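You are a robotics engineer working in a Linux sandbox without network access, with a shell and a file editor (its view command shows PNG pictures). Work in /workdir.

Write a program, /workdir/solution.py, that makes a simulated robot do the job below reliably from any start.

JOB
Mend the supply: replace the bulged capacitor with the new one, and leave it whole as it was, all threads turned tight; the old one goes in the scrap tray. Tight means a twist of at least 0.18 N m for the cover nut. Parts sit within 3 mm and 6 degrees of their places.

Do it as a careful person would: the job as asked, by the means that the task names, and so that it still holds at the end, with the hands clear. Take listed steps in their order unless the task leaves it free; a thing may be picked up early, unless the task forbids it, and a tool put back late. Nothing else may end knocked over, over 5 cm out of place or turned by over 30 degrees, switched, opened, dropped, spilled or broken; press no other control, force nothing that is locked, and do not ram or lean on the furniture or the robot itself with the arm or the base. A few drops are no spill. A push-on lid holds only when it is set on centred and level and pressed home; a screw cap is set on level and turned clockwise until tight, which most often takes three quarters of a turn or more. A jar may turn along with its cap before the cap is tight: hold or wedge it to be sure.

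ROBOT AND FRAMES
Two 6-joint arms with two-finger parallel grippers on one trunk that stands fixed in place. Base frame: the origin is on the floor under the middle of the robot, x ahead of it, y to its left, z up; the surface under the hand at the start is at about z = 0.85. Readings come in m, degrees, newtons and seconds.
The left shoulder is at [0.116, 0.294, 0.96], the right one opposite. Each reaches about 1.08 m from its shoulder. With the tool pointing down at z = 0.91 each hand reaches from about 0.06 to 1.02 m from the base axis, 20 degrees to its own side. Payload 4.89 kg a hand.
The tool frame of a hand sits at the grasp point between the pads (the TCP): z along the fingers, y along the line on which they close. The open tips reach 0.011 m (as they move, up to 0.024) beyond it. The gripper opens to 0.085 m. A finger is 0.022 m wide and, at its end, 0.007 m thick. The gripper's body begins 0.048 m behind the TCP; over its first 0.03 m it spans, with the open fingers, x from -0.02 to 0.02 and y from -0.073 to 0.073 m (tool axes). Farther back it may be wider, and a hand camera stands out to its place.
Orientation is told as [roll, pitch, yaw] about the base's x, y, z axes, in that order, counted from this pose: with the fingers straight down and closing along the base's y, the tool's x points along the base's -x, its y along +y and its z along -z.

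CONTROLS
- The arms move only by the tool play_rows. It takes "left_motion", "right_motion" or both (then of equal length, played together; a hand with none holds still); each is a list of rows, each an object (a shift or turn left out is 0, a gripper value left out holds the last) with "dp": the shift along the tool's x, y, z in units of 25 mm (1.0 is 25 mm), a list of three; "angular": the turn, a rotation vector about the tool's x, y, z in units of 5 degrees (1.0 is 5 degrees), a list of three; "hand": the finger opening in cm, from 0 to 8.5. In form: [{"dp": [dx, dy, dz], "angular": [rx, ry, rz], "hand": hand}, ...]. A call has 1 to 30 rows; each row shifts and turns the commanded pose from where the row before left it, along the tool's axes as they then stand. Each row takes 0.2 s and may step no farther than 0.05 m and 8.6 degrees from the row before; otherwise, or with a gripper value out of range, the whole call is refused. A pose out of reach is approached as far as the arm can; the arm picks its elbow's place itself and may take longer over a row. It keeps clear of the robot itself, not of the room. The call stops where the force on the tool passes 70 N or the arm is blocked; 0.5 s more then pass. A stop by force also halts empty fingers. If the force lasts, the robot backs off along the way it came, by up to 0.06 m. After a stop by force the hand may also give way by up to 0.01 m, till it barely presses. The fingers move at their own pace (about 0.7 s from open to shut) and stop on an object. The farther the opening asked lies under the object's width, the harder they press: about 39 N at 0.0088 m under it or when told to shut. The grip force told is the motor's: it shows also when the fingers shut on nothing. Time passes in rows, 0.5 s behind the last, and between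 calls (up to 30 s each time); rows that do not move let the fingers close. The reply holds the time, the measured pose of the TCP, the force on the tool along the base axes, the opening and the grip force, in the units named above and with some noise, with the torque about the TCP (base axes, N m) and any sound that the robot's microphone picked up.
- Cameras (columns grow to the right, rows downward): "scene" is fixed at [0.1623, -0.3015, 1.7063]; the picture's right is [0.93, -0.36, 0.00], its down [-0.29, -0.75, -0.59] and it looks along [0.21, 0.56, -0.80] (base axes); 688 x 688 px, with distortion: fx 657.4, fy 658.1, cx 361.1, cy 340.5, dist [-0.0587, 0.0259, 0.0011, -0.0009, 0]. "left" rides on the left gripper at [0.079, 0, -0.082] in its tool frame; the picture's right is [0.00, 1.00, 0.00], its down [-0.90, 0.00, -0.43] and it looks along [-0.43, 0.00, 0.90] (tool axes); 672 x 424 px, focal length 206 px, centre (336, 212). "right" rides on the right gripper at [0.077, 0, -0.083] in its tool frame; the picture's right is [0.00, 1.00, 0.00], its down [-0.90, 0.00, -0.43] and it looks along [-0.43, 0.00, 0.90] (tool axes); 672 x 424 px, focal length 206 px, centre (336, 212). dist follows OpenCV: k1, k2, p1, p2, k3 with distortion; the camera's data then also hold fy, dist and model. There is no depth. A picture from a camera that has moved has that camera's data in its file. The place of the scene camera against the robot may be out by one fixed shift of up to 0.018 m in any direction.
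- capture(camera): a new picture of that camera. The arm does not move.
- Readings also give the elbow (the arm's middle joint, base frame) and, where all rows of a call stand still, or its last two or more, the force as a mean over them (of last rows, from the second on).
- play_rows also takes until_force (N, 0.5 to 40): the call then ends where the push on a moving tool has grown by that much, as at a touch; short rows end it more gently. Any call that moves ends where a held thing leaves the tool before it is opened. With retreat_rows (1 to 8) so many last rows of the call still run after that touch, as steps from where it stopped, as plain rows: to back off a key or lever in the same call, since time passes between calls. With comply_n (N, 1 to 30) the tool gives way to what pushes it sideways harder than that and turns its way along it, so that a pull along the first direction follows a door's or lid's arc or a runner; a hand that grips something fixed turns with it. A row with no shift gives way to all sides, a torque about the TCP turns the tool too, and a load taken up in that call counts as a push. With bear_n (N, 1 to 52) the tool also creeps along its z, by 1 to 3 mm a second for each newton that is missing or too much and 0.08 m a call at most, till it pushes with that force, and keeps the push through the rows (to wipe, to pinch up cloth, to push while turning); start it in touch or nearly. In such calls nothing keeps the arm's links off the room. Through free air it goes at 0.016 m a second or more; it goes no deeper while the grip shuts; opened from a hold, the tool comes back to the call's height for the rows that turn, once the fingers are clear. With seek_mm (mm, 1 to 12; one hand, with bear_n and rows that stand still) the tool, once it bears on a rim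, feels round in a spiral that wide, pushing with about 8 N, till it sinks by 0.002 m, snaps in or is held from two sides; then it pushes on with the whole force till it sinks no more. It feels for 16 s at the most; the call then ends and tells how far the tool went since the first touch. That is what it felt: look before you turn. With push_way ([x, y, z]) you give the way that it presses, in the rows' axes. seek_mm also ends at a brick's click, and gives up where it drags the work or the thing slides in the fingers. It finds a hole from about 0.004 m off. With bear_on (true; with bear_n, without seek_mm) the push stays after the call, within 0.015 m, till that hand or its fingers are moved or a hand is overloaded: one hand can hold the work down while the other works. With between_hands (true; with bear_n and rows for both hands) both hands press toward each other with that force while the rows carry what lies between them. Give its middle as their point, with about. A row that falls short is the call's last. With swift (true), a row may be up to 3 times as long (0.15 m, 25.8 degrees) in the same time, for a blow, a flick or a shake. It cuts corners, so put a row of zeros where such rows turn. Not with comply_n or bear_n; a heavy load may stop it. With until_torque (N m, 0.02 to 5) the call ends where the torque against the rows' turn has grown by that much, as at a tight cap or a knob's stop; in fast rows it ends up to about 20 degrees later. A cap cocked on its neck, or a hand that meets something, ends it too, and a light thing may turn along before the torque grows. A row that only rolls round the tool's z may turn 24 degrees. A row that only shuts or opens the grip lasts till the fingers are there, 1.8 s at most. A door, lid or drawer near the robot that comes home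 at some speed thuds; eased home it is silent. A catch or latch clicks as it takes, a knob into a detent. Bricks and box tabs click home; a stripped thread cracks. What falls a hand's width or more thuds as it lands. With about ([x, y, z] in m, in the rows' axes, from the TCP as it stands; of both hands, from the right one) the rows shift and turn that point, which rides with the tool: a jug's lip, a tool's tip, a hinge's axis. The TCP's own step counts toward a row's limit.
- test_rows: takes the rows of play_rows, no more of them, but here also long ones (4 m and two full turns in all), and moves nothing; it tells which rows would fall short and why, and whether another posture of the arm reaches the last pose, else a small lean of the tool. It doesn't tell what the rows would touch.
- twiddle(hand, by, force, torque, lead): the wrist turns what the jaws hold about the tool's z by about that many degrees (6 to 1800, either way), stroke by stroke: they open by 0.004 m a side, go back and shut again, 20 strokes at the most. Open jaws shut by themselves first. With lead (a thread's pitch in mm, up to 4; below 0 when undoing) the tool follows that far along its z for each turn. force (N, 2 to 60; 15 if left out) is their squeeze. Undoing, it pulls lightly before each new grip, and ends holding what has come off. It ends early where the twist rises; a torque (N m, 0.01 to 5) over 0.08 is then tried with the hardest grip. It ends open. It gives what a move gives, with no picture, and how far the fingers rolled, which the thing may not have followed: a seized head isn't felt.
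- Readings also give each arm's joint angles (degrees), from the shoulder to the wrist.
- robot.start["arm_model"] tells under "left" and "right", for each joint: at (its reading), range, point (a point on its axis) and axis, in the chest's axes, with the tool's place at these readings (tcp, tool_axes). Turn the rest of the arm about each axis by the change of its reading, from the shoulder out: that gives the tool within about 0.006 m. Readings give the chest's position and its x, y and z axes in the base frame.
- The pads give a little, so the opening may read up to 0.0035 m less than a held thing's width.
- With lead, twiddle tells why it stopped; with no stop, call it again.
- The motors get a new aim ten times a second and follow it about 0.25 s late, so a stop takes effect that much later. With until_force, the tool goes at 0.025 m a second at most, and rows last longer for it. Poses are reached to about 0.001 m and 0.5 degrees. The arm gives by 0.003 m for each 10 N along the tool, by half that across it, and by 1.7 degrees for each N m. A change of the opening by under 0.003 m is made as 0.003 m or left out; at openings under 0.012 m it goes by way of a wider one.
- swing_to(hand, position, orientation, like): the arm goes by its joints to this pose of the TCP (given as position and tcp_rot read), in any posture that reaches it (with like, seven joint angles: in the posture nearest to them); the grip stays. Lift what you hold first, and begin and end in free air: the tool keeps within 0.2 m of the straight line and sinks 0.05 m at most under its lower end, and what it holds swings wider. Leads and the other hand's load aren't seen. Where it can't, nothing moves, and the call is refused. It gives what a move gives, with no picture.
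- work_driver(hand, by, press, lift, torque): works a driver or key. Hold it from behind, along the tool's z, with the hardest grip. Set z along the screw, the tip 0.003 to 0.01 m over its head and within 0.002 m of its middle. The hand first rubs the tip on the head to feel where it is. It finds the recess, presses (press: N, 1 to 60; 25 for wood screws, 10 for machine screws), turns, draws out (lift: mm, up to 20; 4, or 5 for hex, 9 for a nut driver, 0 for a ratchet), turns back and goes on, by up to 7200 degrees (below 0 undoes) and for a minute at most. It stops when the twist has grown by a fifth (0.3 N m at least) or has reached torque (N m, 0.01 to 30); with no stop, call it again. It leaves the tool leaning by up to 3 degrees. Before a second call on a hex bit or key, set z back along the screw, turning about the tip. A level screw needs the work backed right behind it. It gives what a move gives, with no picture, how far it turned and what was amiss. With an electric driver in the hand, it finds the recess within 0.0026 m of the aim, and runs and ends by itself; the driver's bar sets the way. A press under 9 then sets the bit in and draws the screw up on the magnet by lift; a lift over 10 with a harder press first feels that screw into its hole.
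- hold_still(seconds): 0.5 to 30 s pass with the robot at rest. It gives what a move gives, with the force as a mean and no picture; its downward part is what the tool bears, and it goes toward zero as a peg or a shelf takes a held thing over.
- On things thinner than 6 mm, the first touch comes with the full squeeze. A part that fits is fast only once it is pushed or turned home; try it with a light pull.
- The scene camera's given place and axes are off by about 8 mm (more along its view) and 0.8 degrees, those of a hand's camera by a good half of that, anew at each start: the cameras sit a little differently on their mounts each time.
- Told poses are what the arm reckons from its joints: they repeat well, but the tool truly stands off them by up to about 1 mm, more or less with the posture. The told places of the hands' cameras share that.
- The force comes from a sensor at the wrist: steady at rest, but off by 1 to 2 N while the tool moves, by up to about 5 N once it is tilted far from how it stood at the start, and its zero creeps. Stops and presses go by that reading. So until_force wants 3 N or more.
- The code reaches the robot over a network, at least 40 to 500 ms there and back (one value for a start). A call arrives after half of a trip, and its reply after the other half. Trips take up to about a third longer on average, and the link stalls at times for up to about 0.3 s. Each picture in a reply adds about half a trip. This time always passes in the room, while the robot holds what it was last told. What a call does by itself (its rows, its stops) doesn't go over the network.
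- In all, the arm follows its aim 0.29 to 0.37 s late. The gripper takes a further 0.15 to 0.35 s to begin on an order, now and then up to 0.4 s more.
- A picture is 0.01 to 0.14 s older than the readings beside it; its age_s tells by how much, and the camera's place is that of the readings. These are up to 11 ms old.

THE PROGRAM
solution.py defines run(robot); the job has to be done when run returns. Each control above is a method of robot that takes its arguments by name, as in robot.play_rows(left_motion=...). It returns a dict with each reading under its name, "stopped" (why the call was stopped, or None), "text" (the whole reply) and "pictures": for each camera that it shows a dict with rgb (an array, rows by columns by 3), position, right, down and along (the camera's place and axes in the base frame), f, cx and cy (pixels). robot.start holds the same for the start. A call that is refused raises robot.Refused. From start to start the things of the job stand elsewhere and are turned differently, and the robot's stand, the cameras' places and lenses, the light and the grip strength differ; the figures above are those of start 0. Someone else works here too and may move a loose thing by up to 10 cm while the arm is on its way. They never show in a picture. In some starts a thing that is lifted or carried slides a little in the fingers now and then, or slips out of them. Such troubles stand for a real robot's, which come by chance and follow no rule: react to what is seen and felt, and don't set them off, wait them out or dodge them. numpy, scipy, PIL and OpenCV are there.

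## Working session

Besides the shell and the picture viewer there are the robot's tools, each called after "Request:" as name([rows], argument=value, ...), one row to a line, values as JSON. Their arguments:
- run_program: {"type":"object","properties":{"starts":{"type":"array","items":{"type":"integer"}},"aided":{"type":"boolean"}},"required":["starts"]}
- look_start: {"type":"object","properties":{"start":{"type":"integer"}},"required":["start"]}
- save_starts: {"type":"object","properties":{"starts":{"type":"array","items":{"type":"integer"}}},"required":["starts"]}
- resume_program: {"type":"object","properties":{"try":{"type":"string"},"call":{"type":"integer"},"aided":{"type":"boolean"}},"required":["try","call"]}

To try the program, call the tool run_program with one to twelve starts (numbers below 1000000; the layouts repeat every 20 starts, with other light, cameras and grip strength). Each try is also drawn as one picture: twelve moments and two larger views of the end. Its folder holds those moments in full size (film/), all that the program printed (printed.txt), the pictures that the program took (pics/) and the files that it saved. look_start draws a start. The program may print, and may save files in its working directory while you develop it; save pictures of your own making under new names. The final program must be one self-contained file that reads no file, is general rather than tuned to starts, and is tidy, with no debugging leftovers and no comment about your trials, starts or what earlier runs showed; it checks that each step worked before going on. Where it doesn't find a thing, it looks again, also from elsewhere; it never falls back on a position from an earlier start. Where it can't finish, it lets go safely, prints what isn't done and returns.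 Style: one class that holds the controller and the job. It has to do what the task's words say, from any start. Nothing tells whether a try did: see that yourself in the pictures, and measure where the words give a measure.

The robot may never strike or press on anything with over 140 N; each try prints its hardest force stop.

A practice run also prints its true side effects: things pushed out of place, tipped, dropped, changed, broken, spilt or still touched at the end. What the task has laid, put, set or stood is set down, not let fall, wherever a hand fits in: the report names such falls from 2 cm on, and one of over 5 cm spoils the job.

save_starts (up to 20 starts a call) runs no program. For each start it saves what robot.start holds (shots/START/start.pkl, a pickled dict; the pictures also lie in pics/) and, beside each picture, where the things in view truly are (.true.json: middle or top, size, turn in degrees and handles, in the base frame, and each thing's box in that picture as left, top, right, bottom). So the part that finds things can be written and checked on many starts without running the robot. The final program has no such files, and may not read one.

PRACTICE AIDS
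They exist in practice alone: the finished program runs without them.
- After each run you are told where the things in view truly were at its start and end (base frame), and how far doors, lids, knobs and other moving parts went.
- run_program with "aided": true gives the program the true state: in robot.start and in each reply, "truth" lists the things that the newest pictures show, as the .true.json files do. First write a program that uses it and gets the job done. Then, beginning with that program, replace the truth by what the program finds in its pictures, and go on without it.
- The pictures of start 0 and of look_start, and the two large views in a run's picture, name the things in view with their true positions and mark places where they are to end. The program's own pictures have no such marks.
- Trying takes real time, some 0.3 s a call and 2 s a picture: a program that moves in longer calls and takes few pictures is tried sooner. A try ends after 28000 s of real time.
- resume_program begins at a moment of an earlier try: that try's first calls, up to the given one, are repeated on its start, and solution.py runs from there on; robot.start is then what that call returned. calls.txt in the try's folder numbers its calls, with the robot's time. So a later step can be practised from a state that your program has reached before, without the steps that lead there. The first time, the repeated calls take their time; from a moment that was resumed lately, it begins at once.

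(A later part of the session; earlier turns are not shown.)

Request:
run_program(starts=[110,111,112,113,114,115,116,117,118,119])

```text
start 110: the program ran to its end; ended at 847 s after 377 calls; force stops 0; side effects: none; picture: runs/041_start110/film.png
truly, at the start (base frame, m): capacitor cover middle [0.366, 0.01, 0.908], turned -90.0 degrees; smoothing capacitor middle [0.366, 0.056, 0.89], turned -90.0 degrees; new capacitor middle [0.286, -0.169, 0.862], turned -135.0 degrees; smoothing capacitor middle [0.366, -0.036, 0.89], turned -90.0 degrees; cover nut middle [0.366, 0.092, 0.928], turned -90.0 degrees; cover nut middle [0.366, -0.072, 0.928], turned -90.0 degrees; bulged capacitor middle [0.366, 0.01, 0.89], turned -90.0 degrees; scrap tray top [0.358, 0.195, 0.854], turned -89.0 degrees; tester cover middle [0.564, -0.128, 0.92], turned to -0.0 degrees (shut 0.0, open 100.0); tester switch middle [0.555, -0.263, 0.908], slid to 0.0 (shut 0.0, open 0.014); tester start key middle [0.558, -0.215, 0.902], slid to -0.0 (shut 0.0, open 0.002); tester dial middle [0.618, -0.225, 0.909], turned to 0.0 degrees (shut 0.0, open 120.0); capacitor tester middle [0.61, -0.19, 0.9], turned -90.0 degrees; printer switch middle [0.583, 0.217, 0.913], slid to 0.0 (shut 0.0, open 0.014); small foam holder middle [0.464, -0.187, 0.86], turned -88.0 degrees; print key middle [0.581, 0.285, 0.907], slid to -0.0 (shut 0.0, open 0.002)
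truly, at the end (base frame, m): capacitor cover middle [0.366, 0.011, 0.908], turned -90.0 degrees; smoothing capacitor middle [0.366, 0.056, 0.89], turned -90.0 degrees; new capacitor middle [0.366, 0.01, 0.89], turned -90.0 degrees; smoothing capacitor middle [0.366, -0.036, 0.89], turned -90.0 degrees; cover nut middle [0.366, 0.092, 0.928], turned -58.0 degrees; cover nut middle [0.366, -0.072, 0.928], turned 113.0 degrees; bulged capacitor middle [0.383, 0.172, 0.866], turned -177.0 degrees; scrap tray top [0.358, 0.194, 0.854], turned -89.0 degrees; 1000 microfarad 16 volt radial capacitor middle [0.57, 0.451, 0.86], turned 0.0 degrees; 1000 microfarad 16 volt radial capacitor middle [0.57, 0.425, 0.86], turned 8.0 degrees; reject tray middle [0.57, 0.425, 0.861], turned -90.0 degrees; 1000 microfarad 16 volt radial capacitor middle [0.57, 0.399, 0.86], turned 16.0 degrees; print key middle [0.581, 0.285, 0.907], slid to -0.0 (shut 0.0, open 0.002); tester switch middle [0.555, -0.263, 0.908], slid to 0.0 (shut 0.0, open 0.014); lot card middle [0.57, 0.62, 0.85], turned -90.0 degrees; rubber stamp middle [0.69, 0.55, 0.889], turned -90.0 degrees
truly, parts that move: tester cover turns from 0 (shut) to 100 (open) degrees: -0 at the start, -0 to -0 on the way, -0 at the end; tester switch slides from 0 (shut) to 14 (open) mm: 0 at the start, 0 to 0 on the way, 0 at the end; tester start key slides from 0 (shut) to 2 (open) mm: -0 at the start, -0 to -0 on the way, -0 at the end; tester dial turns from 0 (shut) to 120 (open) degrees: 0 at the start, 0 to 0 on the way, 0 at the end; printer switch slides from 0 (shut) to 14 (open) mm: 0 at the start, 0 to 0 on the way, 0 at the end; print key slides from 0 (shut) to 2 (open) mm: -0 at the start, -0 to -0 on the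 way, -0 at the end; parts scale tare button slides from 0 (shut) to 2 (open) mm: -0 at the start, -0 to -0 on the way, -0 at the end; printer lid turns from 0 (shut) to 100 (open) degrees: -0 at the start, -0 to -0 on the way, -0 at the end
Done.

start 111: the program ran to its end; ended at 807 s after 403 calls; force stops 0; side effects: none; picture: runs/041_start111/film.png
truly, at the start (base frame, m): capacitor cover middle [0.366, -0.04, 0.908], turned -90.0 degrees; smoothing capacitor middle [0.366, 0.006, 0.89], turned -90.0 degrees; new capacitor middle [0.345, -0.289, 0.862], turned 31.0 degrees; smoothing capacitor middle [0.366, -0.086, 0.89], turned -90.0 degrees; cover nut middle [0.366, 0.042, 0.928], turned -90.0 degrees; cover nut middle [0.366, -0.122, 0.928], turned -90.0 degrees; bulged capacitor middle [0.366, -0.04, 0.89], turned -90.0 degrees; scrap tray top [0.348, 0.179, 0.854], turned -84.0 degrees; tester cover middle [0.564, -0.178, 0.92], turned to -0.0 degrees (shut 0.0, open 100.0); tester start key middle [0.558, -0.265, 0.902], slid to -0.0 (shut 0.0, open 0.002); tester switch middle [0.555, -0.313, 0.908], slid to 0.0 (shut 0.0, open 0.014); tester dial middle [0.618, -0.275, 0.909], turned to 0.0 degrees (shut 0.0, open 120.0); capacitor tester middle [0.61, -0.24, 0.9], turned -90.0 degrees; printer switch middle [0.583, 0.167, 0.913], slid to 0.0 (shut 0.0, open 0.014); print key middle [0.581, 0.235, 0.907], slid to -0.0 (shut 0.0, open 0.002); printer lid middle [0.653, 0.2, 0.908], turned to -0.0 degrees (shut 0.0, open 100.0)
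truly, at the end (base frame, m): capacitor cover middle [0.366, -0.04, 0.908], turned -90.0 degrees; smoothing capacitor middle [0.366, 0.006, 0.89], turned -90.0 degrees; new capacitor middle [0.366, -0.04, 0.89], turned -90.0 degrees; smoothing capacitor middle [0.366, -0.086, 0.89], turned -90.0 degrees; cover nut middle [0.366, 0.042, 0.928], turned -52.0 degrees; cover nut middle [0.366, -0.122, 0.928], turned 98.0 degrees; bulged capacitor middle [0.35, 0.159, 0.867], turned 6.0 degrees; scrap tray top [0.348, 0.179, 0.854], turned -84.0 degrees; tester switch middle [0.555, -0.313, 0.908], slid to 0.0 (shut 0.0, open 0.014); 1000 microfarad 16 volt radial capacitor middle [0.57, 0.401, 0.86], turned 0.0 degrees; 1000 microfarad 16 volt radial capacitor middle [0.57, 0.375, 0.86], turned 8.0 degrees; reject tray middle [0.57, 0.375, 0.861], turned -90.0 degrees; lot card middle [0.57, 0.57, 0.85], turned -90.0 degrees; 1000 microfarad 16 volt radial capacitor middle [0.57, 0.349, 0.86], turned 16.0 degrees; tester start key middle [0.558, -0.265, 0.902], slid to -0.0 (shut 0.0, open 0.002); tester dial middle [0.618, -0.275, 0.909], turned to 0.0 degrees (shut 0.0, open 120.0)
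truly, parts that move: tester cover turns from 0 (shut) to 100 (open) degrees: -0 at the start, -0 to -0 on the way, -0 at the end; tester start key slides from 0 (shut) to 2 (open) mm: -0 at the start, -0 to -0 on the way, -0 at the end; tester switch slides from 0 (shut) to 14 (open) mm: 0 at the start, 0 to 0 on the way, 0 at the end; tester dial turns from 0 (shut) to 120 (open) degrees: 0 at the start, 0 to 0 on the way, 0 at the end; printer switch slides from 0 (shut) to 14 (open) mm: 0 at the start, 0 to 0 on the way, 0 at the end; print key slides from 0 (shut) to 2 (open) mm: -0 at the start, -0 to -0 on the way, -0 at the end; printer lid turns from 0 (shut) to 100 (open) degrees: -0 at the start, -0 to -0 on the way, -0 at the end; parts scale tare button slides from 0 (shut) to 2 (open) mm: -0 at the start, -0 to -0 on the way, -0 at the end
Done.

start 112: the program ran to its end; ended at 923 s after 426 calls; force stops 0; side effects: none; picture: runs/041_start112/film.png
truly, at the start (base frame, m): capacitor cover middle [0.416, -0.04, 0.908], turned -90.0 degrees; smoothing capacitor middle [0.416, 0.006, 0.89], turned -90.0 degrees; new capacitor middle [0.515, -0.045, 0.862], turned 94.0 degrees; smoothing capacitor middle [0.416, -0.086, 0.89], turned -90.0 degrees; cover nut middle [0.416, 0.042, 0.928], turned -90.0 degrees; cover nut middle [0.416, -0.122, 0.928], turned -90.0 degrees; bulged capacitor middle [0.416, -0.04, 0.89], turned -90.0 degrees; scrap tray top [0.434, 0.211, 0.854], turned -99.0 degrees; print key middle [0.631, 0.235, 0.907], slid to -0.0 (shut 0.0, open 0.002); printer switch middle [0.633, 0.167, 0.913], slid to 0.0 (shut 0.0, open 0.014); tester cover middle [0.614, -0.178, 0.92], turned to -0.0 degrees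 (shut 0.0, open 100.0); printer lid middle [0.703, 0.2, 0.908], turned to -0.0 degrees (shut 0.0, open 100.0); 1000 microfarad 16 volt radial capacitor middle [0.62, 0.349, 0.86], turned 16.0 degrees; label printer middle [0.661, 0.2, 0.877], turned -90.0 degrees; 1000 microfarad 16 volt radial capacitor middle [0.62, 0.375, 0.86], turned 8.0 degrees; reject tray middle [0.62, 0.375, 0.861], turned -90.0 degrees
truly, at the end (base frame, m): capacitor cover middle [0.416, -0.039, 0.908], turned -90.0 degrees; smoothing capacitor middle [0.416, 0.006, 0.89], turned -90.0 degrees; new capacitor middle [0.416, -0.04, 0.89], turned -90.0 degrees; smoothing capacitor middle [0.416, -0.086, 0.89], turned -90.0 degrees; cover nut middle [0.416, 0.042, 0.928], turned -54.0 degrees; cover nut middle [0.416, -0.122, 0.928], turned -172.0 degrees; bulged capacitor middle [0.436, 0.221, 0.867], turned -9.0 degrees; scrap tray top [0.434, 0.213, 0.854], turned -99.0 degrees; tester switch middle [0.605, -0.313, 0.908], slid to 0.0 (shut 0.0, open 0.014); 1000 microfarad 16 volt radial capacitor middle [0.62, 0.401, 0.86], turned 0.0 degrees; 1000 microfarad 16 volt radial capacitor middle [0.62, 0.375, 0.86], turned 8.0 degrees; reject tray middle [0.62, 0.375, 0.861], turned -90.0 degrees; lot card middle [0.62, 0.57, 0.85], turned -90.0 degrees; 1000 microfarad 16 volt radial capacitor middle [0.62, 0.349, 0.86], turned 16.0 degrees; tester start key middle [0.608, -0.265, 0.902], slid to -0.0 (shut 0.0, open 0.002); small foam holder middle [0.372, -0.255, 0.86], turned -66.0 degrees
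truly, parts that move: print key slides from 0 (shut) to 2 (open) mm: -0 at the start, -0 to -0 on the way, -0 at the end; printer switch slides from 0 (shut) to 14 (open) mm: 0 at the start, 0 to 0 on the way, 0 at the end; tester cover turns from 0 (shut) to 100 (open) degrees: -0 at the start, -0 to -0 on the way, -0 at the end; printer lid turns from 0 (shut) to 100 (open) degrees: -0 at the start, -0 to -0 on the way, -0 at the end; tester start key slides from 0 (shut) to 2 (open) mm: -0 at the start, -0 to -0 on the way, -0 at the end; tester switch slides from 0 (shut) to 14 (open) mm: 0 at the start, 0 to 0 on the way, 0 at the end; tester dial turns from 0 (shut) to 120 (open) degrees: 0 at the start, 0 to 0 on the way, 0 at the end; parts scale tare button slides from 0 (shut) to 2 (open) mm: -0 at the start, -0 to -0 on the way, -0 at the end
Trouble: the right hand did not get to where it was sent
Done.

start 113: the program ran to its end; ended at 843 s after 405 calls; force stops 0; side effects: none; picture: runs/041_start113/film.png
truly, at the start (base frame, m): capacitor cover middle [0.416, -0.04, 0.908], turned -90.0 degrees; smoothing capacitor middle [0.416, 0.006, 0.89], turned -90.0 degrees; new capacitor middle [0.518, -0.165, 0.862], turned -6.0 degrees; smoothing capacitor middle [0.416, -0.086, 0.89], turned -90.0 degrees; cover nut middle [0.416, 0.042, 0.928], turned -90.0 degrees; cover nut middle [0.416, -0.122, 0.928], turned -90.0 degrees; bulged capacitor middle [0.416, -0.04, 0.89], turned -90.0 degrees; scrap tray top [0.427, 0.196, 0.854], turned -91.0 degrees; tester cover middle [0.614, -0.178, 0.92], turned to -0.0 degrees (shut 0.0, open 100.0); tester start key middle [0.608, -0.265, 0.902], slid to -0.0 (shut 0.0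, open 0.002); tester switch middle [0.605, -0.313, 0.908], slid to 0.0 (shut 0.0, open 0.014); printer switch middle [0.633, 0.167, 0.913], slid to 0.0 (shut 0.0, open 0.014); tester dial middle [0.668, -0.275, 0.909], turned to 0.0 degrees (shut 0.0, open 120.0); print key middle [0.631, 0.235, 0.907], slid to -0.0 (shut 0.0, open 0.002); capacitor tester middle [0.66, -0.24, 0.9], turned -90.0 degrees; small foam holder middle [0.399, -0.247, 0.86], turned -72.0 degrees
truly, at the end (base frame, m): capacitor cover middle [0.415, -0.039, 0.908], turned -90.0 degrees; smoothing capacitor middle [0.416, 0.006, 0.89], turned -90.0 degrees; new capacitor middle [0.416, -0.04, 0.89], turned -90.0 degrees; smoothing capacitor middle [0.416, -0.086, 0.89], turned -90.0 degrees; cover nut middle [0.416, 0.042, 0.928], turned -57.0 degrees; cover nut middle [0.416, -0.122, 0.928], turned 129.0 degrees; bulged capacitor middle [0.427, 0.213, 0.867], turned -1.0 degrees; scrap tray top [0.427, 0.197, 0.854], turned -91.0 degrees; tester switch middle [0.605, -0.313, 0.908], slid to 0.0 (shut 0.0, open 0.014); 1000 microfarad 16 volt radial capacitor middle [0.62, 0.401, 0.86], turned 0.0 degrees; 1000 microfarad 16 volt radial capacitor middle [0.62, 0.375, 0.86], turned 8.0 degrees; reject tray middle [0.62, 0.375, 0.861], turned -90.0 degrees; lot card middle [0.62, 0.57, 0.85], turned -90.0 degrees; 1000 microfarad 16 volt radial capacitor middle [0.62, 0.349, 0.86], turned 16.0 degrees; tester start key middle [0.608, -0.265, 0.902], slid to -0.0 (shut 0.0, open 0.002); small foam holder middle [0.399, -0.247, 0.86], turned -72.0 degrees
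truly, parts that move: tester cover turns from 0 (shut) to 100 (open) degrees: -0 at the start, -0 to -0 on the way, -0 at the end; tester start key slides from 0 (shut) to 2 (open) mm: -0 at the start, -0 to -0 on the way, -0 at the end; tester switch slides from 0 (shut) to 14 (open) mm: 0 at the start, 0 to 0 on the way, 0 at the end; printer switch slides from 0 (shut) to 14 (open) mm: 0 at the start, 0 to 0 on the way, 0 at the end; tester dial turns from 0 (shut) to 120 (open) degrees: 0 at the start, 0 to 0 on the way, 0 at the end; print key slides from 0 (shut) to 2 (open) mm: -0 at the start, -0 to -0 on the way, -0 at the end; parts scale tare button slides from 0 (shut) to 2 (open) mm: -0 at the start, -0 to -0 on the way, -0 at the end; printer lid turns from 0 (shut) to 100 (open) degrees: -0 at the start, -0 to -0 on the way, -0 at the end
Done.

start 114: the program ran to its end; ended at 827 s after 441 calls; force stops 0; side effects: none; picture: runs/041_start114/film.png
truly, at the start (base frame, m): capacitor cover middle [0.466, -0.04, 0.908], turned -90.0 degrees; smoothing capacitor middle [0.466, 0.006, 0.89], turned -90.0 degrees; new capacitor middle [0.543, -0.174, 0.862], turned -137.0 degrees; smoothing capacitor middle [0.466, -0.086, 0.89], turned -90.0 degrees; cover nut middle [0.466, 0.042, 0.928], turned -90.0 degrees; cover nut middle [0.466, -0.122, 0.928], turned -90.0 degrees; bulged capacitor middle [0.466, -0.04, 0.89], turned -90.0 degrees; scrap tray top [0.524, 0.169, 0.854], turned -70.0 degrees; tester cover middle [0.664, -0.178, 0.92], turned to -0.0 degrees (shut 0.0, open 100.0); small foam holder middle [0.444, -0.261, 0.86], turned -95.0 degrees; scrap tray middle [0.524, 0.169, 0.863], turned -70.0 degrees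; tester start key middle [0.658, -0.265, 0.902], slid to -0.0 (shut 0.0, open 0.002); printer switch middle [0.683, 0.167, 0.913], slid to 0.0 (shut 0.0, open 0.014); tester switch middle [0.655, -0.313, 0.908], slid to 0.0 (shut 0.0, open 0.014); parts scale tare button middle [0.639, -0.055, 0.869], slid to -0.0 (shut 0.0, open 0.002); print key middle [0.681, 0.235, 0.907], slid to -0.0 (shut 0.0, open 0.002)
truly, at the end (base frame, m): capacitor cover middle [0.467, -0.041, 0.908], turned -90.0 degrees; smoothing capacitor middle [0.466, 0.006, 0.89], turned -90.0 degrees; new capacitor middle [0.466, -0.04, 0.89], turned -90.0 degrees; smoothing capacitor middle [0.466, -0.086, 0.89], turned -90.0 degrees; cover nut middle [0.466, 0.042, 0.928], turned -54.0 degrees; cover nut middle [0.466, -0.122, 0.928], turned 124.0 degrees; bulged capacitor middle [0.517, 0.186, 0.867], turned -159.0 degrees; scrap tray top [0.523, 0.17, 0.854], turned -70.0 degrees; tester switch middle [0.655, -0.313, 0.908], slid to 0.0 (shut 0.0, open 0.014); small foam holder middle [0.444, -0.261, 0.86], turned -95.0 degrees; 1000 microfarad 16 volt radial capacitor middle [0.67, 0.401, 0.86], turned 0.0 degrees; 1000 microfarad 16 volt radial capacitor middle [0.67, 0.375, 0.86], turned 8.0 degrees; reject tray middle [0.67, 0.375, 0.861], turned -90.0 degrees; lot card middle [0.67, 0.57, 0.85], turned -90.0 degrees; 1000 microfarad 16 volt radial capacitor middle [0.67, 0.349, 0.86], turned 16.0 degrees; tester start key middle [0.658, -0.265, 0.902], slid to -0.0 (shut 0.0, open 0.002)
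truly, parts that move: tester cover turns from 0 (shut) to 100 (open) degrees: -0 at the start, -0 to -0 on the way, -0 at the end; tester start key slides from 0 (shut) to 2 (open) mm: -0 at the start, -0 to -0 on the way, -0 at the end; printer switch slides from 0 (shut) to 14 (open) mm: 0 at the start, 0 to 0 on the way, 0 at the end; tester switch slides from 0 (shut) to 14 (open) mm: 0 at the start, 0 to 0 on the way, 0 at the end; parts scale tare button slides from 0 (shut) to 2 (open) mm: -0 at the start, -0 to -0 on the way, -0 at the end; print key slides from 0 (shut) to 2 (open) mm: -0 at the start, -0 to -0 on the way, -0 at the end; printer lid turns from 0 (shut) to 100 (open) degrees: -0 at the start, -0 to -0 on the way, -0 at the end; tester dial turns from 0 (shut) to 120 (open) degrees: 0 at the start, 0 to 0 on the way, 0 at the end
Trouble: something is in the way of the cover
Done.

start 115: the program ran to its end; ended at 755 s after 371 calls; force stops 0; side effects: none; picture: runs/041_start115/film.png
truly, at the start (base frame, m): capacitor cover middle [0.516, -0.04, 0.908], turned -90.0 degrees; smoothing capacitor middle [0.516, 0.006, 0.89], turned -90.0 degrees; new capacitor middle [0.581, -0.241, 0.862], turned -168.0 degrees; smoothing capacitor middle [0.516, -0.086, 0.89], turned -90.0 degrees; cover nut middle [0.516, 0.042, 0.928], turned -90.0 degrees; cover nut middle [0.516, -0.122, 0.928], turned -90.0 degrees; bulged capacitor middle [0.516, -0.04, 0.89], turned -90.0 degrees; scrap tray top [0.505, 0.18, 0.854], turned -12.0 degrees; tester switch middle [0.705, -0.313, 0.908], slid to 0.0 (shut 0.0, open 0.014); tester start key middle [0.708, -0.265, 0.902], slid to -0.0 (shut 0.0, open 0.002); tester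 dial middle [0.768, -0.275, 0.909], turned to 0.0 degrees (shut 0.0, open 120.0); tester cover middle [0.714, -0.178, 0.92], turned to -0.0 degrees (shut 0.0, open 100.0); print key middle [0.731, 0.235, 0.907], slid to -0.0 (shut 0.0, open 0.002); capacitor tester middle [0.76, -0.24, 0.9], turned -90.0 degrees; printer switch middle [0.733, 0.167, 0.913], slid to 0.0 (shut 0.0, open 0.014); small foam holder middle [0.476, -0.271, 0.86], turned -78.0 degrees
truly, at the end (base frame, m): capacitor cover middle [0.516, -0.04, 0.908], turned -90.0 degrees; smoothing capacitor middle [0.516, 0.006, 0.89], turned -90.0 degrees; new capacitor middle [0.516, -0.04, 0.89], turned -90.0 degrees; smoothing capacitor middle [0.516, -0.086, 0.89], turned -90.0 degrees; cover nut middle [0.516, 0.042, 0.928], turned 124.0 degrees; cover nut middle [0.516, -0.122, 0.928], turned 120.0 degrees; bulged capacitor middle [0.505, 0.181, 0.877], turned -12.0 degrees; scrap tray top [0.505, 0.18, 0.854], turned -12.0 degrees; small foam holder middle [0.476, -0.271, 0.86], turned -78.0 degrees; tester switch middle [0.705, -0.313, 0.908], slid to 0.0 (shut 0.0, open 0.014); 1000 microfarad 16 volt radial capacitor middle [0.72, 0.401, 0.86], turned 0.0 degrees; 1000 microfarad 16 volt radial capacitor middle [0.72, 0.375, 0.86], turned 8.0 degrees; reject tray middle [0.72, 0.375, 0.861], turned -90.0 degrees; 1000 microfarad 16 volt radial capacitor middle [0.72, 0.349, 0.86], turned 16.0 degrees; tester start key middle [0.708, -0.265, 0.902], slid to -0.0 (shut 0.0, open 0.002); scrap tray middle [0.505, 0.18, 0.863], turned -12.0 degrees
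truly, parts that move: tester switch slides from 0 (shut) to 14 (open) mm: 0 at the start, 0 to 0 on the way, 0 at the end; tester start key slides from 0 (shut) to 2 (open) mm: -0 at the start, -0 to -0 on the way, -0 at the end; tester dial turns from 0 (shut) to 120 (open) degrees: 0 at the start, 0 to 0 on the way, 0 at the end; tester cover turns from 0 (shut) to 100 (open) degrees: -0 at the start, -0 to -0 on the way, -0 at the end; print key slides from 0 (shut) to 2 (open) mm: -0 at the start, -0 to -0 on the way, -0 at the end; printer switch slides from 0 (shut) to 14 (open) mm: 0 at the start, 0 to 0 on the way, 0 at the end; parts scale tare button slides from 0 (shut) to 2 (open) mm: -0 at the start, -0 to -0 on the way, -0 at the end; printer lid turns from 0 (shut) to 100 (open) degrees: -0 at the start, -0 to -0 on the way, -0 at the end
Done.

start 116: the program ran to its end; ended at 919 s after 387 calls; force stops 0; side effects: none; picture: runs/041_start116/film.png
truly, at the start (base frame, m): capacitor cover middle [0.366, 0.01, 0.908], turned -90.0 degrees; smoothing capacitor middle [0.366, 0.056, 0.89], turned -90.0 degrees; new capacitor middle [0.398, -0.164, 0.862], turned 141.0 degrees; smoothing capacitor middle [0.366, -0.036, 0.89], turned -90.0 degrees; cover nut middle [0.366, 0.092, 0.928], turned -90.0 degrees; cover nut middle [0.366, -0.072, 0.928], turned -90.0 degrees; bulged capacitor middle [0.366, 0.01, 0.89], turned -90.0 degrees; scrap tray top [0.39, 0.223, 0.854], turned 64.0 degrees; printer switch middle [0.583, 0.217, 0.913], slid to 0.0 (shut 0.0, open 0.014); print key middle [0.581, 0.285, 0.907], slid to -0.0 (shut 0.0, open 0.002); printer lid middle [0.653, 0.25, 0.908], turned to -0.0 degrees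 (shut 0.0, open 100.0); label printer middle [0.611, 0.25, 0.877], turned -90.0 degrees; tester cover middle [0.564, -0.128, 0.92], turned to -0.0 degrees (shut 0.0, open 100.0); tester start key middle [0.558, -0.215, 0.902], slid to -0.0 (shut 0.0, open 0.002); tester switch middle [0.555, -0.263, 0.908], slid to 0.0 (shut 0.0, open 0.014); tester dial middle [0.618, -0.225, 0.909], turned to 0.0 degrees (shut 0.0, open 120.0)
truly, at the end (base frame, m): capacitor cover middle [0.366, 0.009, 0.908], turned -90.0 degrees; smoothing capacitor middle [0.366, 0.056, 0.89], turned -90.0 degrees; new capacitor middle [0.366, 0.01, 0.89], turned -90.0 degrees; smoothing capacitor middle [0.366, -0.036, 0.89], turned -90.0 degrees; cover nut middle [0.366, 0.092, 0.928], turned -51.0 degrees; cover nut middle [0.366, -0.072, 0.928], turned 115.0 degrees; bulged capacitor middle [0.372, 0.211, 0.867], turned 151.0 degrees; scrap tray top [0.39, 0.222, 0.854], turned 64.0 degrees; print key middle [0.581, 0.285, 0.907], slid to -0.0 (shut 0.0, open 0.002); tester switch middle [0.555, -0.263, 0.908], slid to 0.0 (shut 0.0, open 0.014); tester start key middle [0.558, -0.215, 0.902], slid to -0.0 (shut 0.0, open 0.002); printer switch middle [0.583, 0.217, 0.913], slid to 0.0 (shut 0.0, open 0.014); small foam holder middle [0.428, -0.225, 0.86], turned -124.0 degrees; tester dial middle [0.618, -0.225, 0.909], turned to 0.0 degrees (shut 0.0, open 120.0); printer lid middle [0.653, 0.25, 0.908], turned to -0.0 degrees (shut 0.0, open 100.0); scrap tray middle [0.39, 0.222, 0.863], turned 64.0 degrees
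truly, parts that move: printer switch slides from 0 (shut) to 14 (open) mm: 0 at the start, 0 to 0 on the way, 0 at the end; print key slides from 0 (shut) to 2 (open) mm: -0 at the start, -0 to -0 on the way, -0 at the end; printer lid turns from 0 (shut) to 100 (open) degrees: -0 at the start, -0 to -0 on the way, -0 at the end; tester cover turns from 0 (shut) to 100 (open) degrees: -0 at the start, -0 to -0 on the way, -0 at the end; tester start key slides from 0 (shut) to 2 (open) mm: -0 at the start, -0 to -0 on the way, -0 at the end; tester switch slides from 0 (shut) to 14 (open) mm: 0 at the start, 0 to 0 on the way, 0 at the end; tester dial turns from 0 (shut) to 120 (open) degrees: 0 at the start, 0 to 0 on the way, 0 at the end; parts scale tare button slides from 0 (shut) to 2 (open) mm: -0 at the start, -0 to -0 on the way, -0 at the end
Done.

start 117: the program ran to its end; ended at 916 s after 451 calls; force stops 0; side effects: none; picture: runs/041_start117/film.png
truly, at the start (base frame, m): capacitor cover middle [0.366, 0.01, 0.908], turned -90.0 degrees; new capacitor middle [0.324, -0.248, 0.862], turned 24.0 degrees; cover nut middle [0.366, 0.092, 0.928], turned -90.0 degrees; cover nut middle [0.366, -0.072, 0.928], turned -90.0 degrees; scrap tray top [0.424, 0.227, 0.854], turned -115.0 degrees; tester cover middle [0.564, -0.128, 0.92], turned to -0.0 degrees (shut 0.0, open 100.0); tester start key middle [0.558, -0.215, 0.902], slid to -0.0 (shut 0.0, open 0.002); tester dial middle [0.618, -0.225, 0.909], turned to 0.0 degrees (shut 0.0, open 120.0); tester switch middle [0.555, -0.263, 0.908], slid to 0.0 (shut 0.0, open 0.014); capacitor tester middle [0.61, -0.19, 0.9], turned -90.0 degrees; print key middle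 [0.581, 0.285, 0.907], slid to -0.0 (shut 0.0, open 0.002); printer switch middle [0.583, 0.217, 0.913], slid to 0.0 (shut 0.0, open 0.014); printer lid middle [0.653, 0.25, 0.908], turned to -0.0 degrees (shut 0.0, open 100.0); parts scale tare button middle [0.539, -0.005, 0.869], slid to -0.0 (shut 0.0, open 0.002); label printer middle [0.611, 0.25, 0.877], turned -90.0 degrees; small foam holder middle [0.407, -0.209, 0.86], turned -97.0 degrees
truly, at the end (base frame, m): capacitor cover middle [0.365, 0.01, 0.908], turned -90.0 degrees; smoothing capacitor middle [0.366, 0.056, 0.89], turned -90.0 degrees; new capacitor middle [0.366, 0.01, 0.89], turned -90.0 degrees; smoothing capacitor middle [0.366, -0.036, 0.89], turned -90.0 degrees; cover nut middle [0.366, 0.092, 0.928], turned 152.0 degrees; cover nut middle [0.366, -0.072, 0.928], turned 122.0 degrees; bulged capacitor middle [0.418, 0.213, 0.867], turned 155.0 degrees; scrap tray top [0.424, 0.226, 0.854], turned -115.0 degrees; 1000 microfarad 16 volt radial capacitor middle [0.57, 0.425, 0.86], turned 8.0 degrees; reject tray middle [0.57, 0.425, 0.861], turned -90.0 degrees; 1000 microfarad 16 volt radial capacitor middle [0.57, 0.399, 0.86], turned 16.0 degrees; print key middle [0.581, 0.285, 0.907], slid to -0.0 (shut 0.0, open 0.002); tester switch middle [0.555, -0.263, 0.908], slid to 0.0 (shut 0.0, open 0.014); rubber stamp middle [0.69, 0.55, 0.889], turned -90.0 degrees; weighing tray middle [0.675, 0.425, 0.861], turned -90.0 degrees; tester start key middle [0.558, -0.215, 0.902], slid to -0.0 (shut 0.0, open 0.002)
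truly, parts that move: tester cover turns from 0 (shut) to 100 (open) degrees: -0 at the start, -0 to -0 on the way, -0 at the end; tester start key slides from 0 (shut) to 2 (open) mm: -0 at the start, -0 to -0 on the way, -0 at the end; tester dial turns from 0 (shut) to 120 (open) degrees: 0 at the start, 0 to 0 on the way, 0 at the end; tester switch slides from 0 (shut) to 14 (open) mm: 0 at the start, 0 to 0 on the way, 0 at the end; print key slides from 0 (shut) to 2 (open) mm: -0 at the start, -0 to -0 on the way, -0 at the end; printer switch slides from 0 (shut) to 14 (open) mm: 0 at the start, 0 to 0 on the way, 0 at the end; printer lid turns from 0 (shut) to 100 (open) degrees: -0 at the start, -0 to -0 on the way, -0 at the end; parts scale tare button slides from 0 (shut) to 2 (open) mm: -0 at the start, -0 to -0 on the way, -0 at the end
Trouble: the left nut slipped out of the right hand
Done.

start 118: the program ran to its end; ended at 804 s after 382 calls; force stops 0; side effects: none; picture: runs/041_start118/film.png
truly, at the start (base frame, m): capacitor cover middle [0.416, -0.04, 0.908], turned -90.0 degrees; smoothing capacitor middle [0.416, 0.006, 0.89], turned -90.0 degrees; new capacitor middle [0.528, -0.177, 0.862], turned -150.0 degrees; smoothing capacitor middle [0.416, -0.086, 0.89], turned -90.0 degrees; cover nut middle [0.416, 0.042, 0.928], turned -90.0 degrees; cover nut middle [0.416, -0.122, 0.928], turned -90.0 degrees; bulged capacitor middle [0.416, -0.04, 0.89], turned -90.0 degrees; scrap tray top [0.41, 0.17, 0.854], turned -69.0 degrees; tester cover middle [0.614, -0.178, 0.92], turned to -0.0 degrees (shut 0.0, open 100.0); printer switch middle [0.633, 0.167, 0.913], slid to 0.0 (shut 0.0, open 0.014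); print key middle [0.631, 0.235, 0.907], slid to -0.0 (shut 0.0, open 0.002); tester start key middle [0.608, -0.265, 0.902], slid to -0.0 (shut 0.0, open 0.002); tester switch middle [0.605, -0.313, 0.908], slid to 0.0 (shut 0.0, open 0.014); printer lid middle [0.703, 0.2, 0.908], turned to -0.0 degrees (shut 0.0, open 100.0); tester dial middle [0.668, -0.275, 0.909], turned to 0.0 degrees (shut 0.0, open 120.0); label printer middle [0.661, 0.2, 0.877], turned -90.0 degrees
truly, at the end (base frame, m): capacitor cover middle [0.416, -0.04, 0.908], turned -90.0 degrees; smoothing capacitor middle [0.416, 0.006, 0.89], turned -90.0 degrees; new capacitor middle [0.416, -0.04, 0.89], turned -90.0 degrees; smoothing capacitor middle [0.416, -0.086, 0.89], turned -90.0 degrees; cover nut middle [0.416, 0.042, 0.928], turned -53.0 degrees; cover nut middle [0.416, -0.122, 0.928], turned 116.0 degrees; bulged capacitor middle [0.416, 0.152, 0.867], turned -159.0 degrees; scrap tray top [0.41, 0.169, 0.854], turned -69.0 degrees; tester switch middle [0.605, -0.313, 0.908], slid to 0.0 (shut 0.0, open 0.014); 1000 microfarad 16 volt radial capacitor middle [0.62, 0.401, 0.86], turned 0.0 degrees; 1000 microfarad 16 volt radial capacitor middle [0.62, 0.375, 0.86], turned 8.0 degrees; reject tray middle [0.62, 0.375, 0.861], turned -90.0 degrees; lot card middle [0.62, 0.57, 0.85], turned -90.0 degrees; 1000 microfarad 16 volt radial capacitor middle [0.62, 0.349, 0.86], turned 16.0 degrees; tester start key middle [0.608, -0.265, 0.902], slid to -0.0 (shut 0.0, open 0.002); tester dial middle [0.668, -0.275, 0.909], turned to 0.0 degrees (shut 0.0, open 120.0)
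truly, parts that move: tester cover turns from 0 (shut) to 100 (open) degrees: -0 at the start, -0 to -0 on the way, -0 at the end; printer switch slides from 0 (shut) to 14 (open) mm: 0 at the start, 0 to 0 on the way, 0 at the end; print key slides from 0 (shut) to 2 (open) mm: -0 at the start, -0 to -0 on the way, -0 at the end; tester start key slides from 0 (shut) to 2 (open) mm: -0 at the start, -0 to -0 on the way, -0 at the end; tester switch slides from 0 (shut) to 14 (open) mm: 0 at the start, 0 to 0 on the way, 0 at the end; printer lid turns from 0 (shut) to 100 (open) degrees: -0 at the start, -0 to -0 on the way, -0 at the end; tester dial turns from 0 (shut) to 120 (open) degrees: 0 at the start, 0 to 0 on the way, 0 at the end; parts scale tare button slides from 0 (shut) to 2 (open) mm: -0 at the start, -0 to -0 on the way, -0 at the end
Done.

start 119: the program ran to its end; ended at 846 s after 395 calls; force stops 0; side effects: none; picture: runs/041_start119/film.png
truly, at the start (base frame, m): capacitor cover middle [0.316, 0.06, 0.908], turned -90.0 degrees; smoothing capacitor middle [0.316, 0.106, 0.89], turned -90.0 degrees; new capacitor middle [0.246, -0.198, 0.862], turned -110.0 degrees; smoothing capacitor middle [0.316, 0.014, 0.89], turned -90.0 degrees; cover nut middle [0.316, 0.142, 0.928], turned -90.0 degrees; cover nut middle [0.316, -0.022, 0.928], turned -90.0 degrees; bulged capacitor middle [0.316, 0.06, 0.89], turned -90.0 degrees; scrap tray top [0.323, 0.242, 0.854], turned -18.0 degrees; print key middle [0.531, 0.335, 0.907], slid to -0.0 (shut 0.0, open 0.002); tester cover middle [0.514, -0.078, 0.92], turned to -0.0 degrees (shut 0.0, open 100.0); printer switch middle [0.533, 0.267, 0.913], slid to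 0.0 (shut 0.0, open 0.014); printer lid middle [0.603, 0.3, 0.908], turned to -0.0 degrees (shut 0.0, open 100.0); tester start key middle [0.508, -0.165, 0.902], slid to -0.0 (shut 0.0, open 0.002); label printer middle [0.561, 0.3, 0.877], turned -90.0 degrees; tester dial middle [0.568, -0.175, 0.909], turned to 0.0 degrees (shut 0.0, open 120.0); tester switch middle [0.505, -0.213, 0.908], slid to 0.0 (shut 0.0, open 0.014)
truly, at the end (base frame, m): capacitor cover middle [0.315, 0.061, 0.908], turned -90.0 degrees; smoothing capacitor middle [0.316, 0.106, 0.89], turned -90.0 degrees; new capacitor middle [0.316, 0.06, 0.89], turned -90.0 degrees; smoothing capacitor middle [0.316, 0.014, 0.89], turned -90.0 degrees; cover nut middle [0.316, 0.142, 0.928], turned -51.0 degrees; cover nut middle [0.316, -0.022, 0.928], turned -121.0 degrees; bulged capacitor middle [0.307, 0.246, 0.867], turned 72.0 degrees; scrap tray top [0.322, 0.243, 0.854], turned -18.0 degrees; print key middle [0.531, 0.335, 0.907], slid to -0.0 (shut 0.0, open 0.002); 1000 microfarad 16 volt radial capacitor middle [0.52, 0.475, 0.86], turned 8.0 degrees; 1000 microfarad 16 volt radial capacitor middle [0.52, 0.501, 0.86], turned 0.0 degrees; 1000 microfarad 16 volt radial capacitor middle [0.52, 0.449, 0.86], turned 16.0 degrees; reject tray middle [0.52, 0.475, 0.861], turned -90.0 degrees; printer switch middle [0.533, 0.267, 0.913], slid to 0.0 (shut 0.0, open 0.014); printer lid middle [0.603, 0.3, 0.908], turned to -0.0 degrees (shut 0.0, open 100.0); weighing tray middle [0.625, 0.475, 0.861], turned -90.0 degrees
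truly, parts that move: print key slides from 0 (shut) to 2 (open) mm: -0 at the start, -0 to -0 on the way, -0 at the end; tester cover turns from 0 (shut) to 100 (open) degrees: -0 at the start, -0 to -0 on the way, -0 at the end; printer switch slides from 0 (shut) to 14 (open) mm: 0 at the start, 0 to 0 on the way, 0 at the end; printer lid turns from 0 (shut) to 100 (open) degrees: -0 at the start, -0 to -0 on the way, -0 at the end; tester start key slides from 0 (shut) to 2 (open) mm: -0 at the start, -0 to -0 on the way, -0 at the end; tester dial turns from 0 (shut) to 120 (open) degrees: 0 at the start, 0 to 0 on the way, 0 at the end; tester switch slides from 0 (shut) to 14 (open) mm: 0 at the start, 0 to 0 on the way, 0 at the end; parts scale tare button slides from 0 (shut) to 2 (open) mm: -0 at the start, -0 to -0 on the way, -0 at the end
Trouble: the right nut is no longer where it was
Done.
```

```bash
cd /workdir && cmp solution.py dev/final_b.py && echo same && wc -l solution.py && python3 -c "import ast;ast.parse(open('solution.py').read());print('parses')" && grep -nE "open\(|pickle|truth|dbg|imwrite|np\.save|np\.load" solution.py; ls -d runs/041_* ; for d in runs/041_*; do echo "== $d"; tail -n 12 $d/printed.txt; done; ls runs/041_start117
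```

```text
same
1372 solution.py
parses
runs/041_start110
runs/041_start111
runs/041_start112
runs/041_start113
runs/041_start114
runs/041_start115
runs/041_start116
runs/041_start117
runs/041_start118
runs/041_start119
== runs/041_start110
Done.
== runs/041_start111
Done.
== runs/041_start112
Trouble: the right hand did not get to where it was sent
Done.
== runs/041_start113
Done.
== runs/041_start114
Trouble: something is in the way of the cover
Done.
== runs/041_start115
Done.
== runs/041_start116
Done.
== runs/041_start117
Trouble: the left nut slipped out of the right hand
Done.
== runs/041_start118
Done.
== runs/041_start119
Trouble: the right nut is no longer where it was
Done.
calls.txt
film
film.png
pics
printed.txt
solution.py
```

View /workdir/runs/041_start117/film.png

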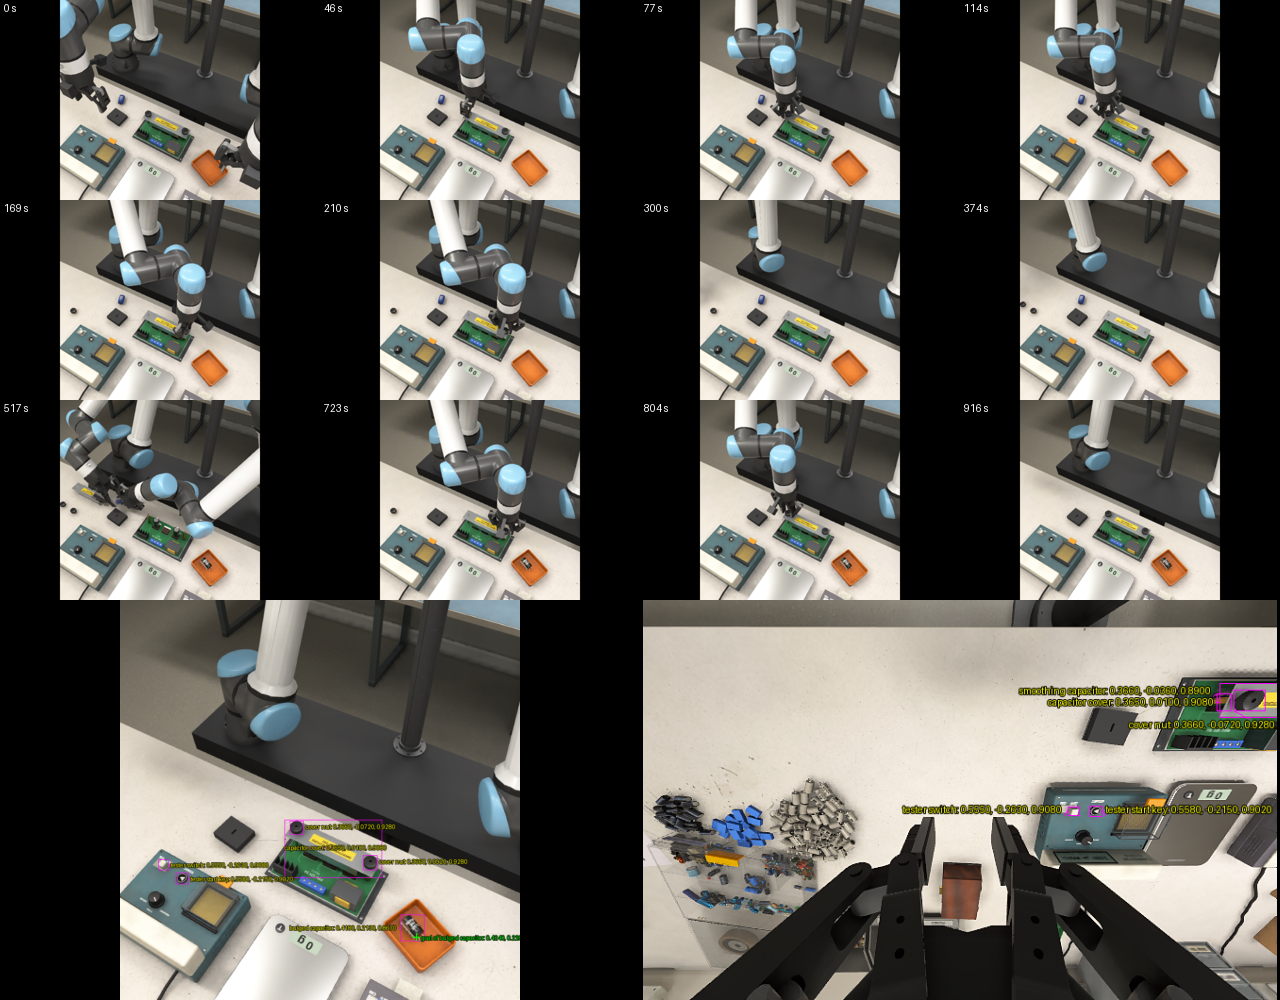

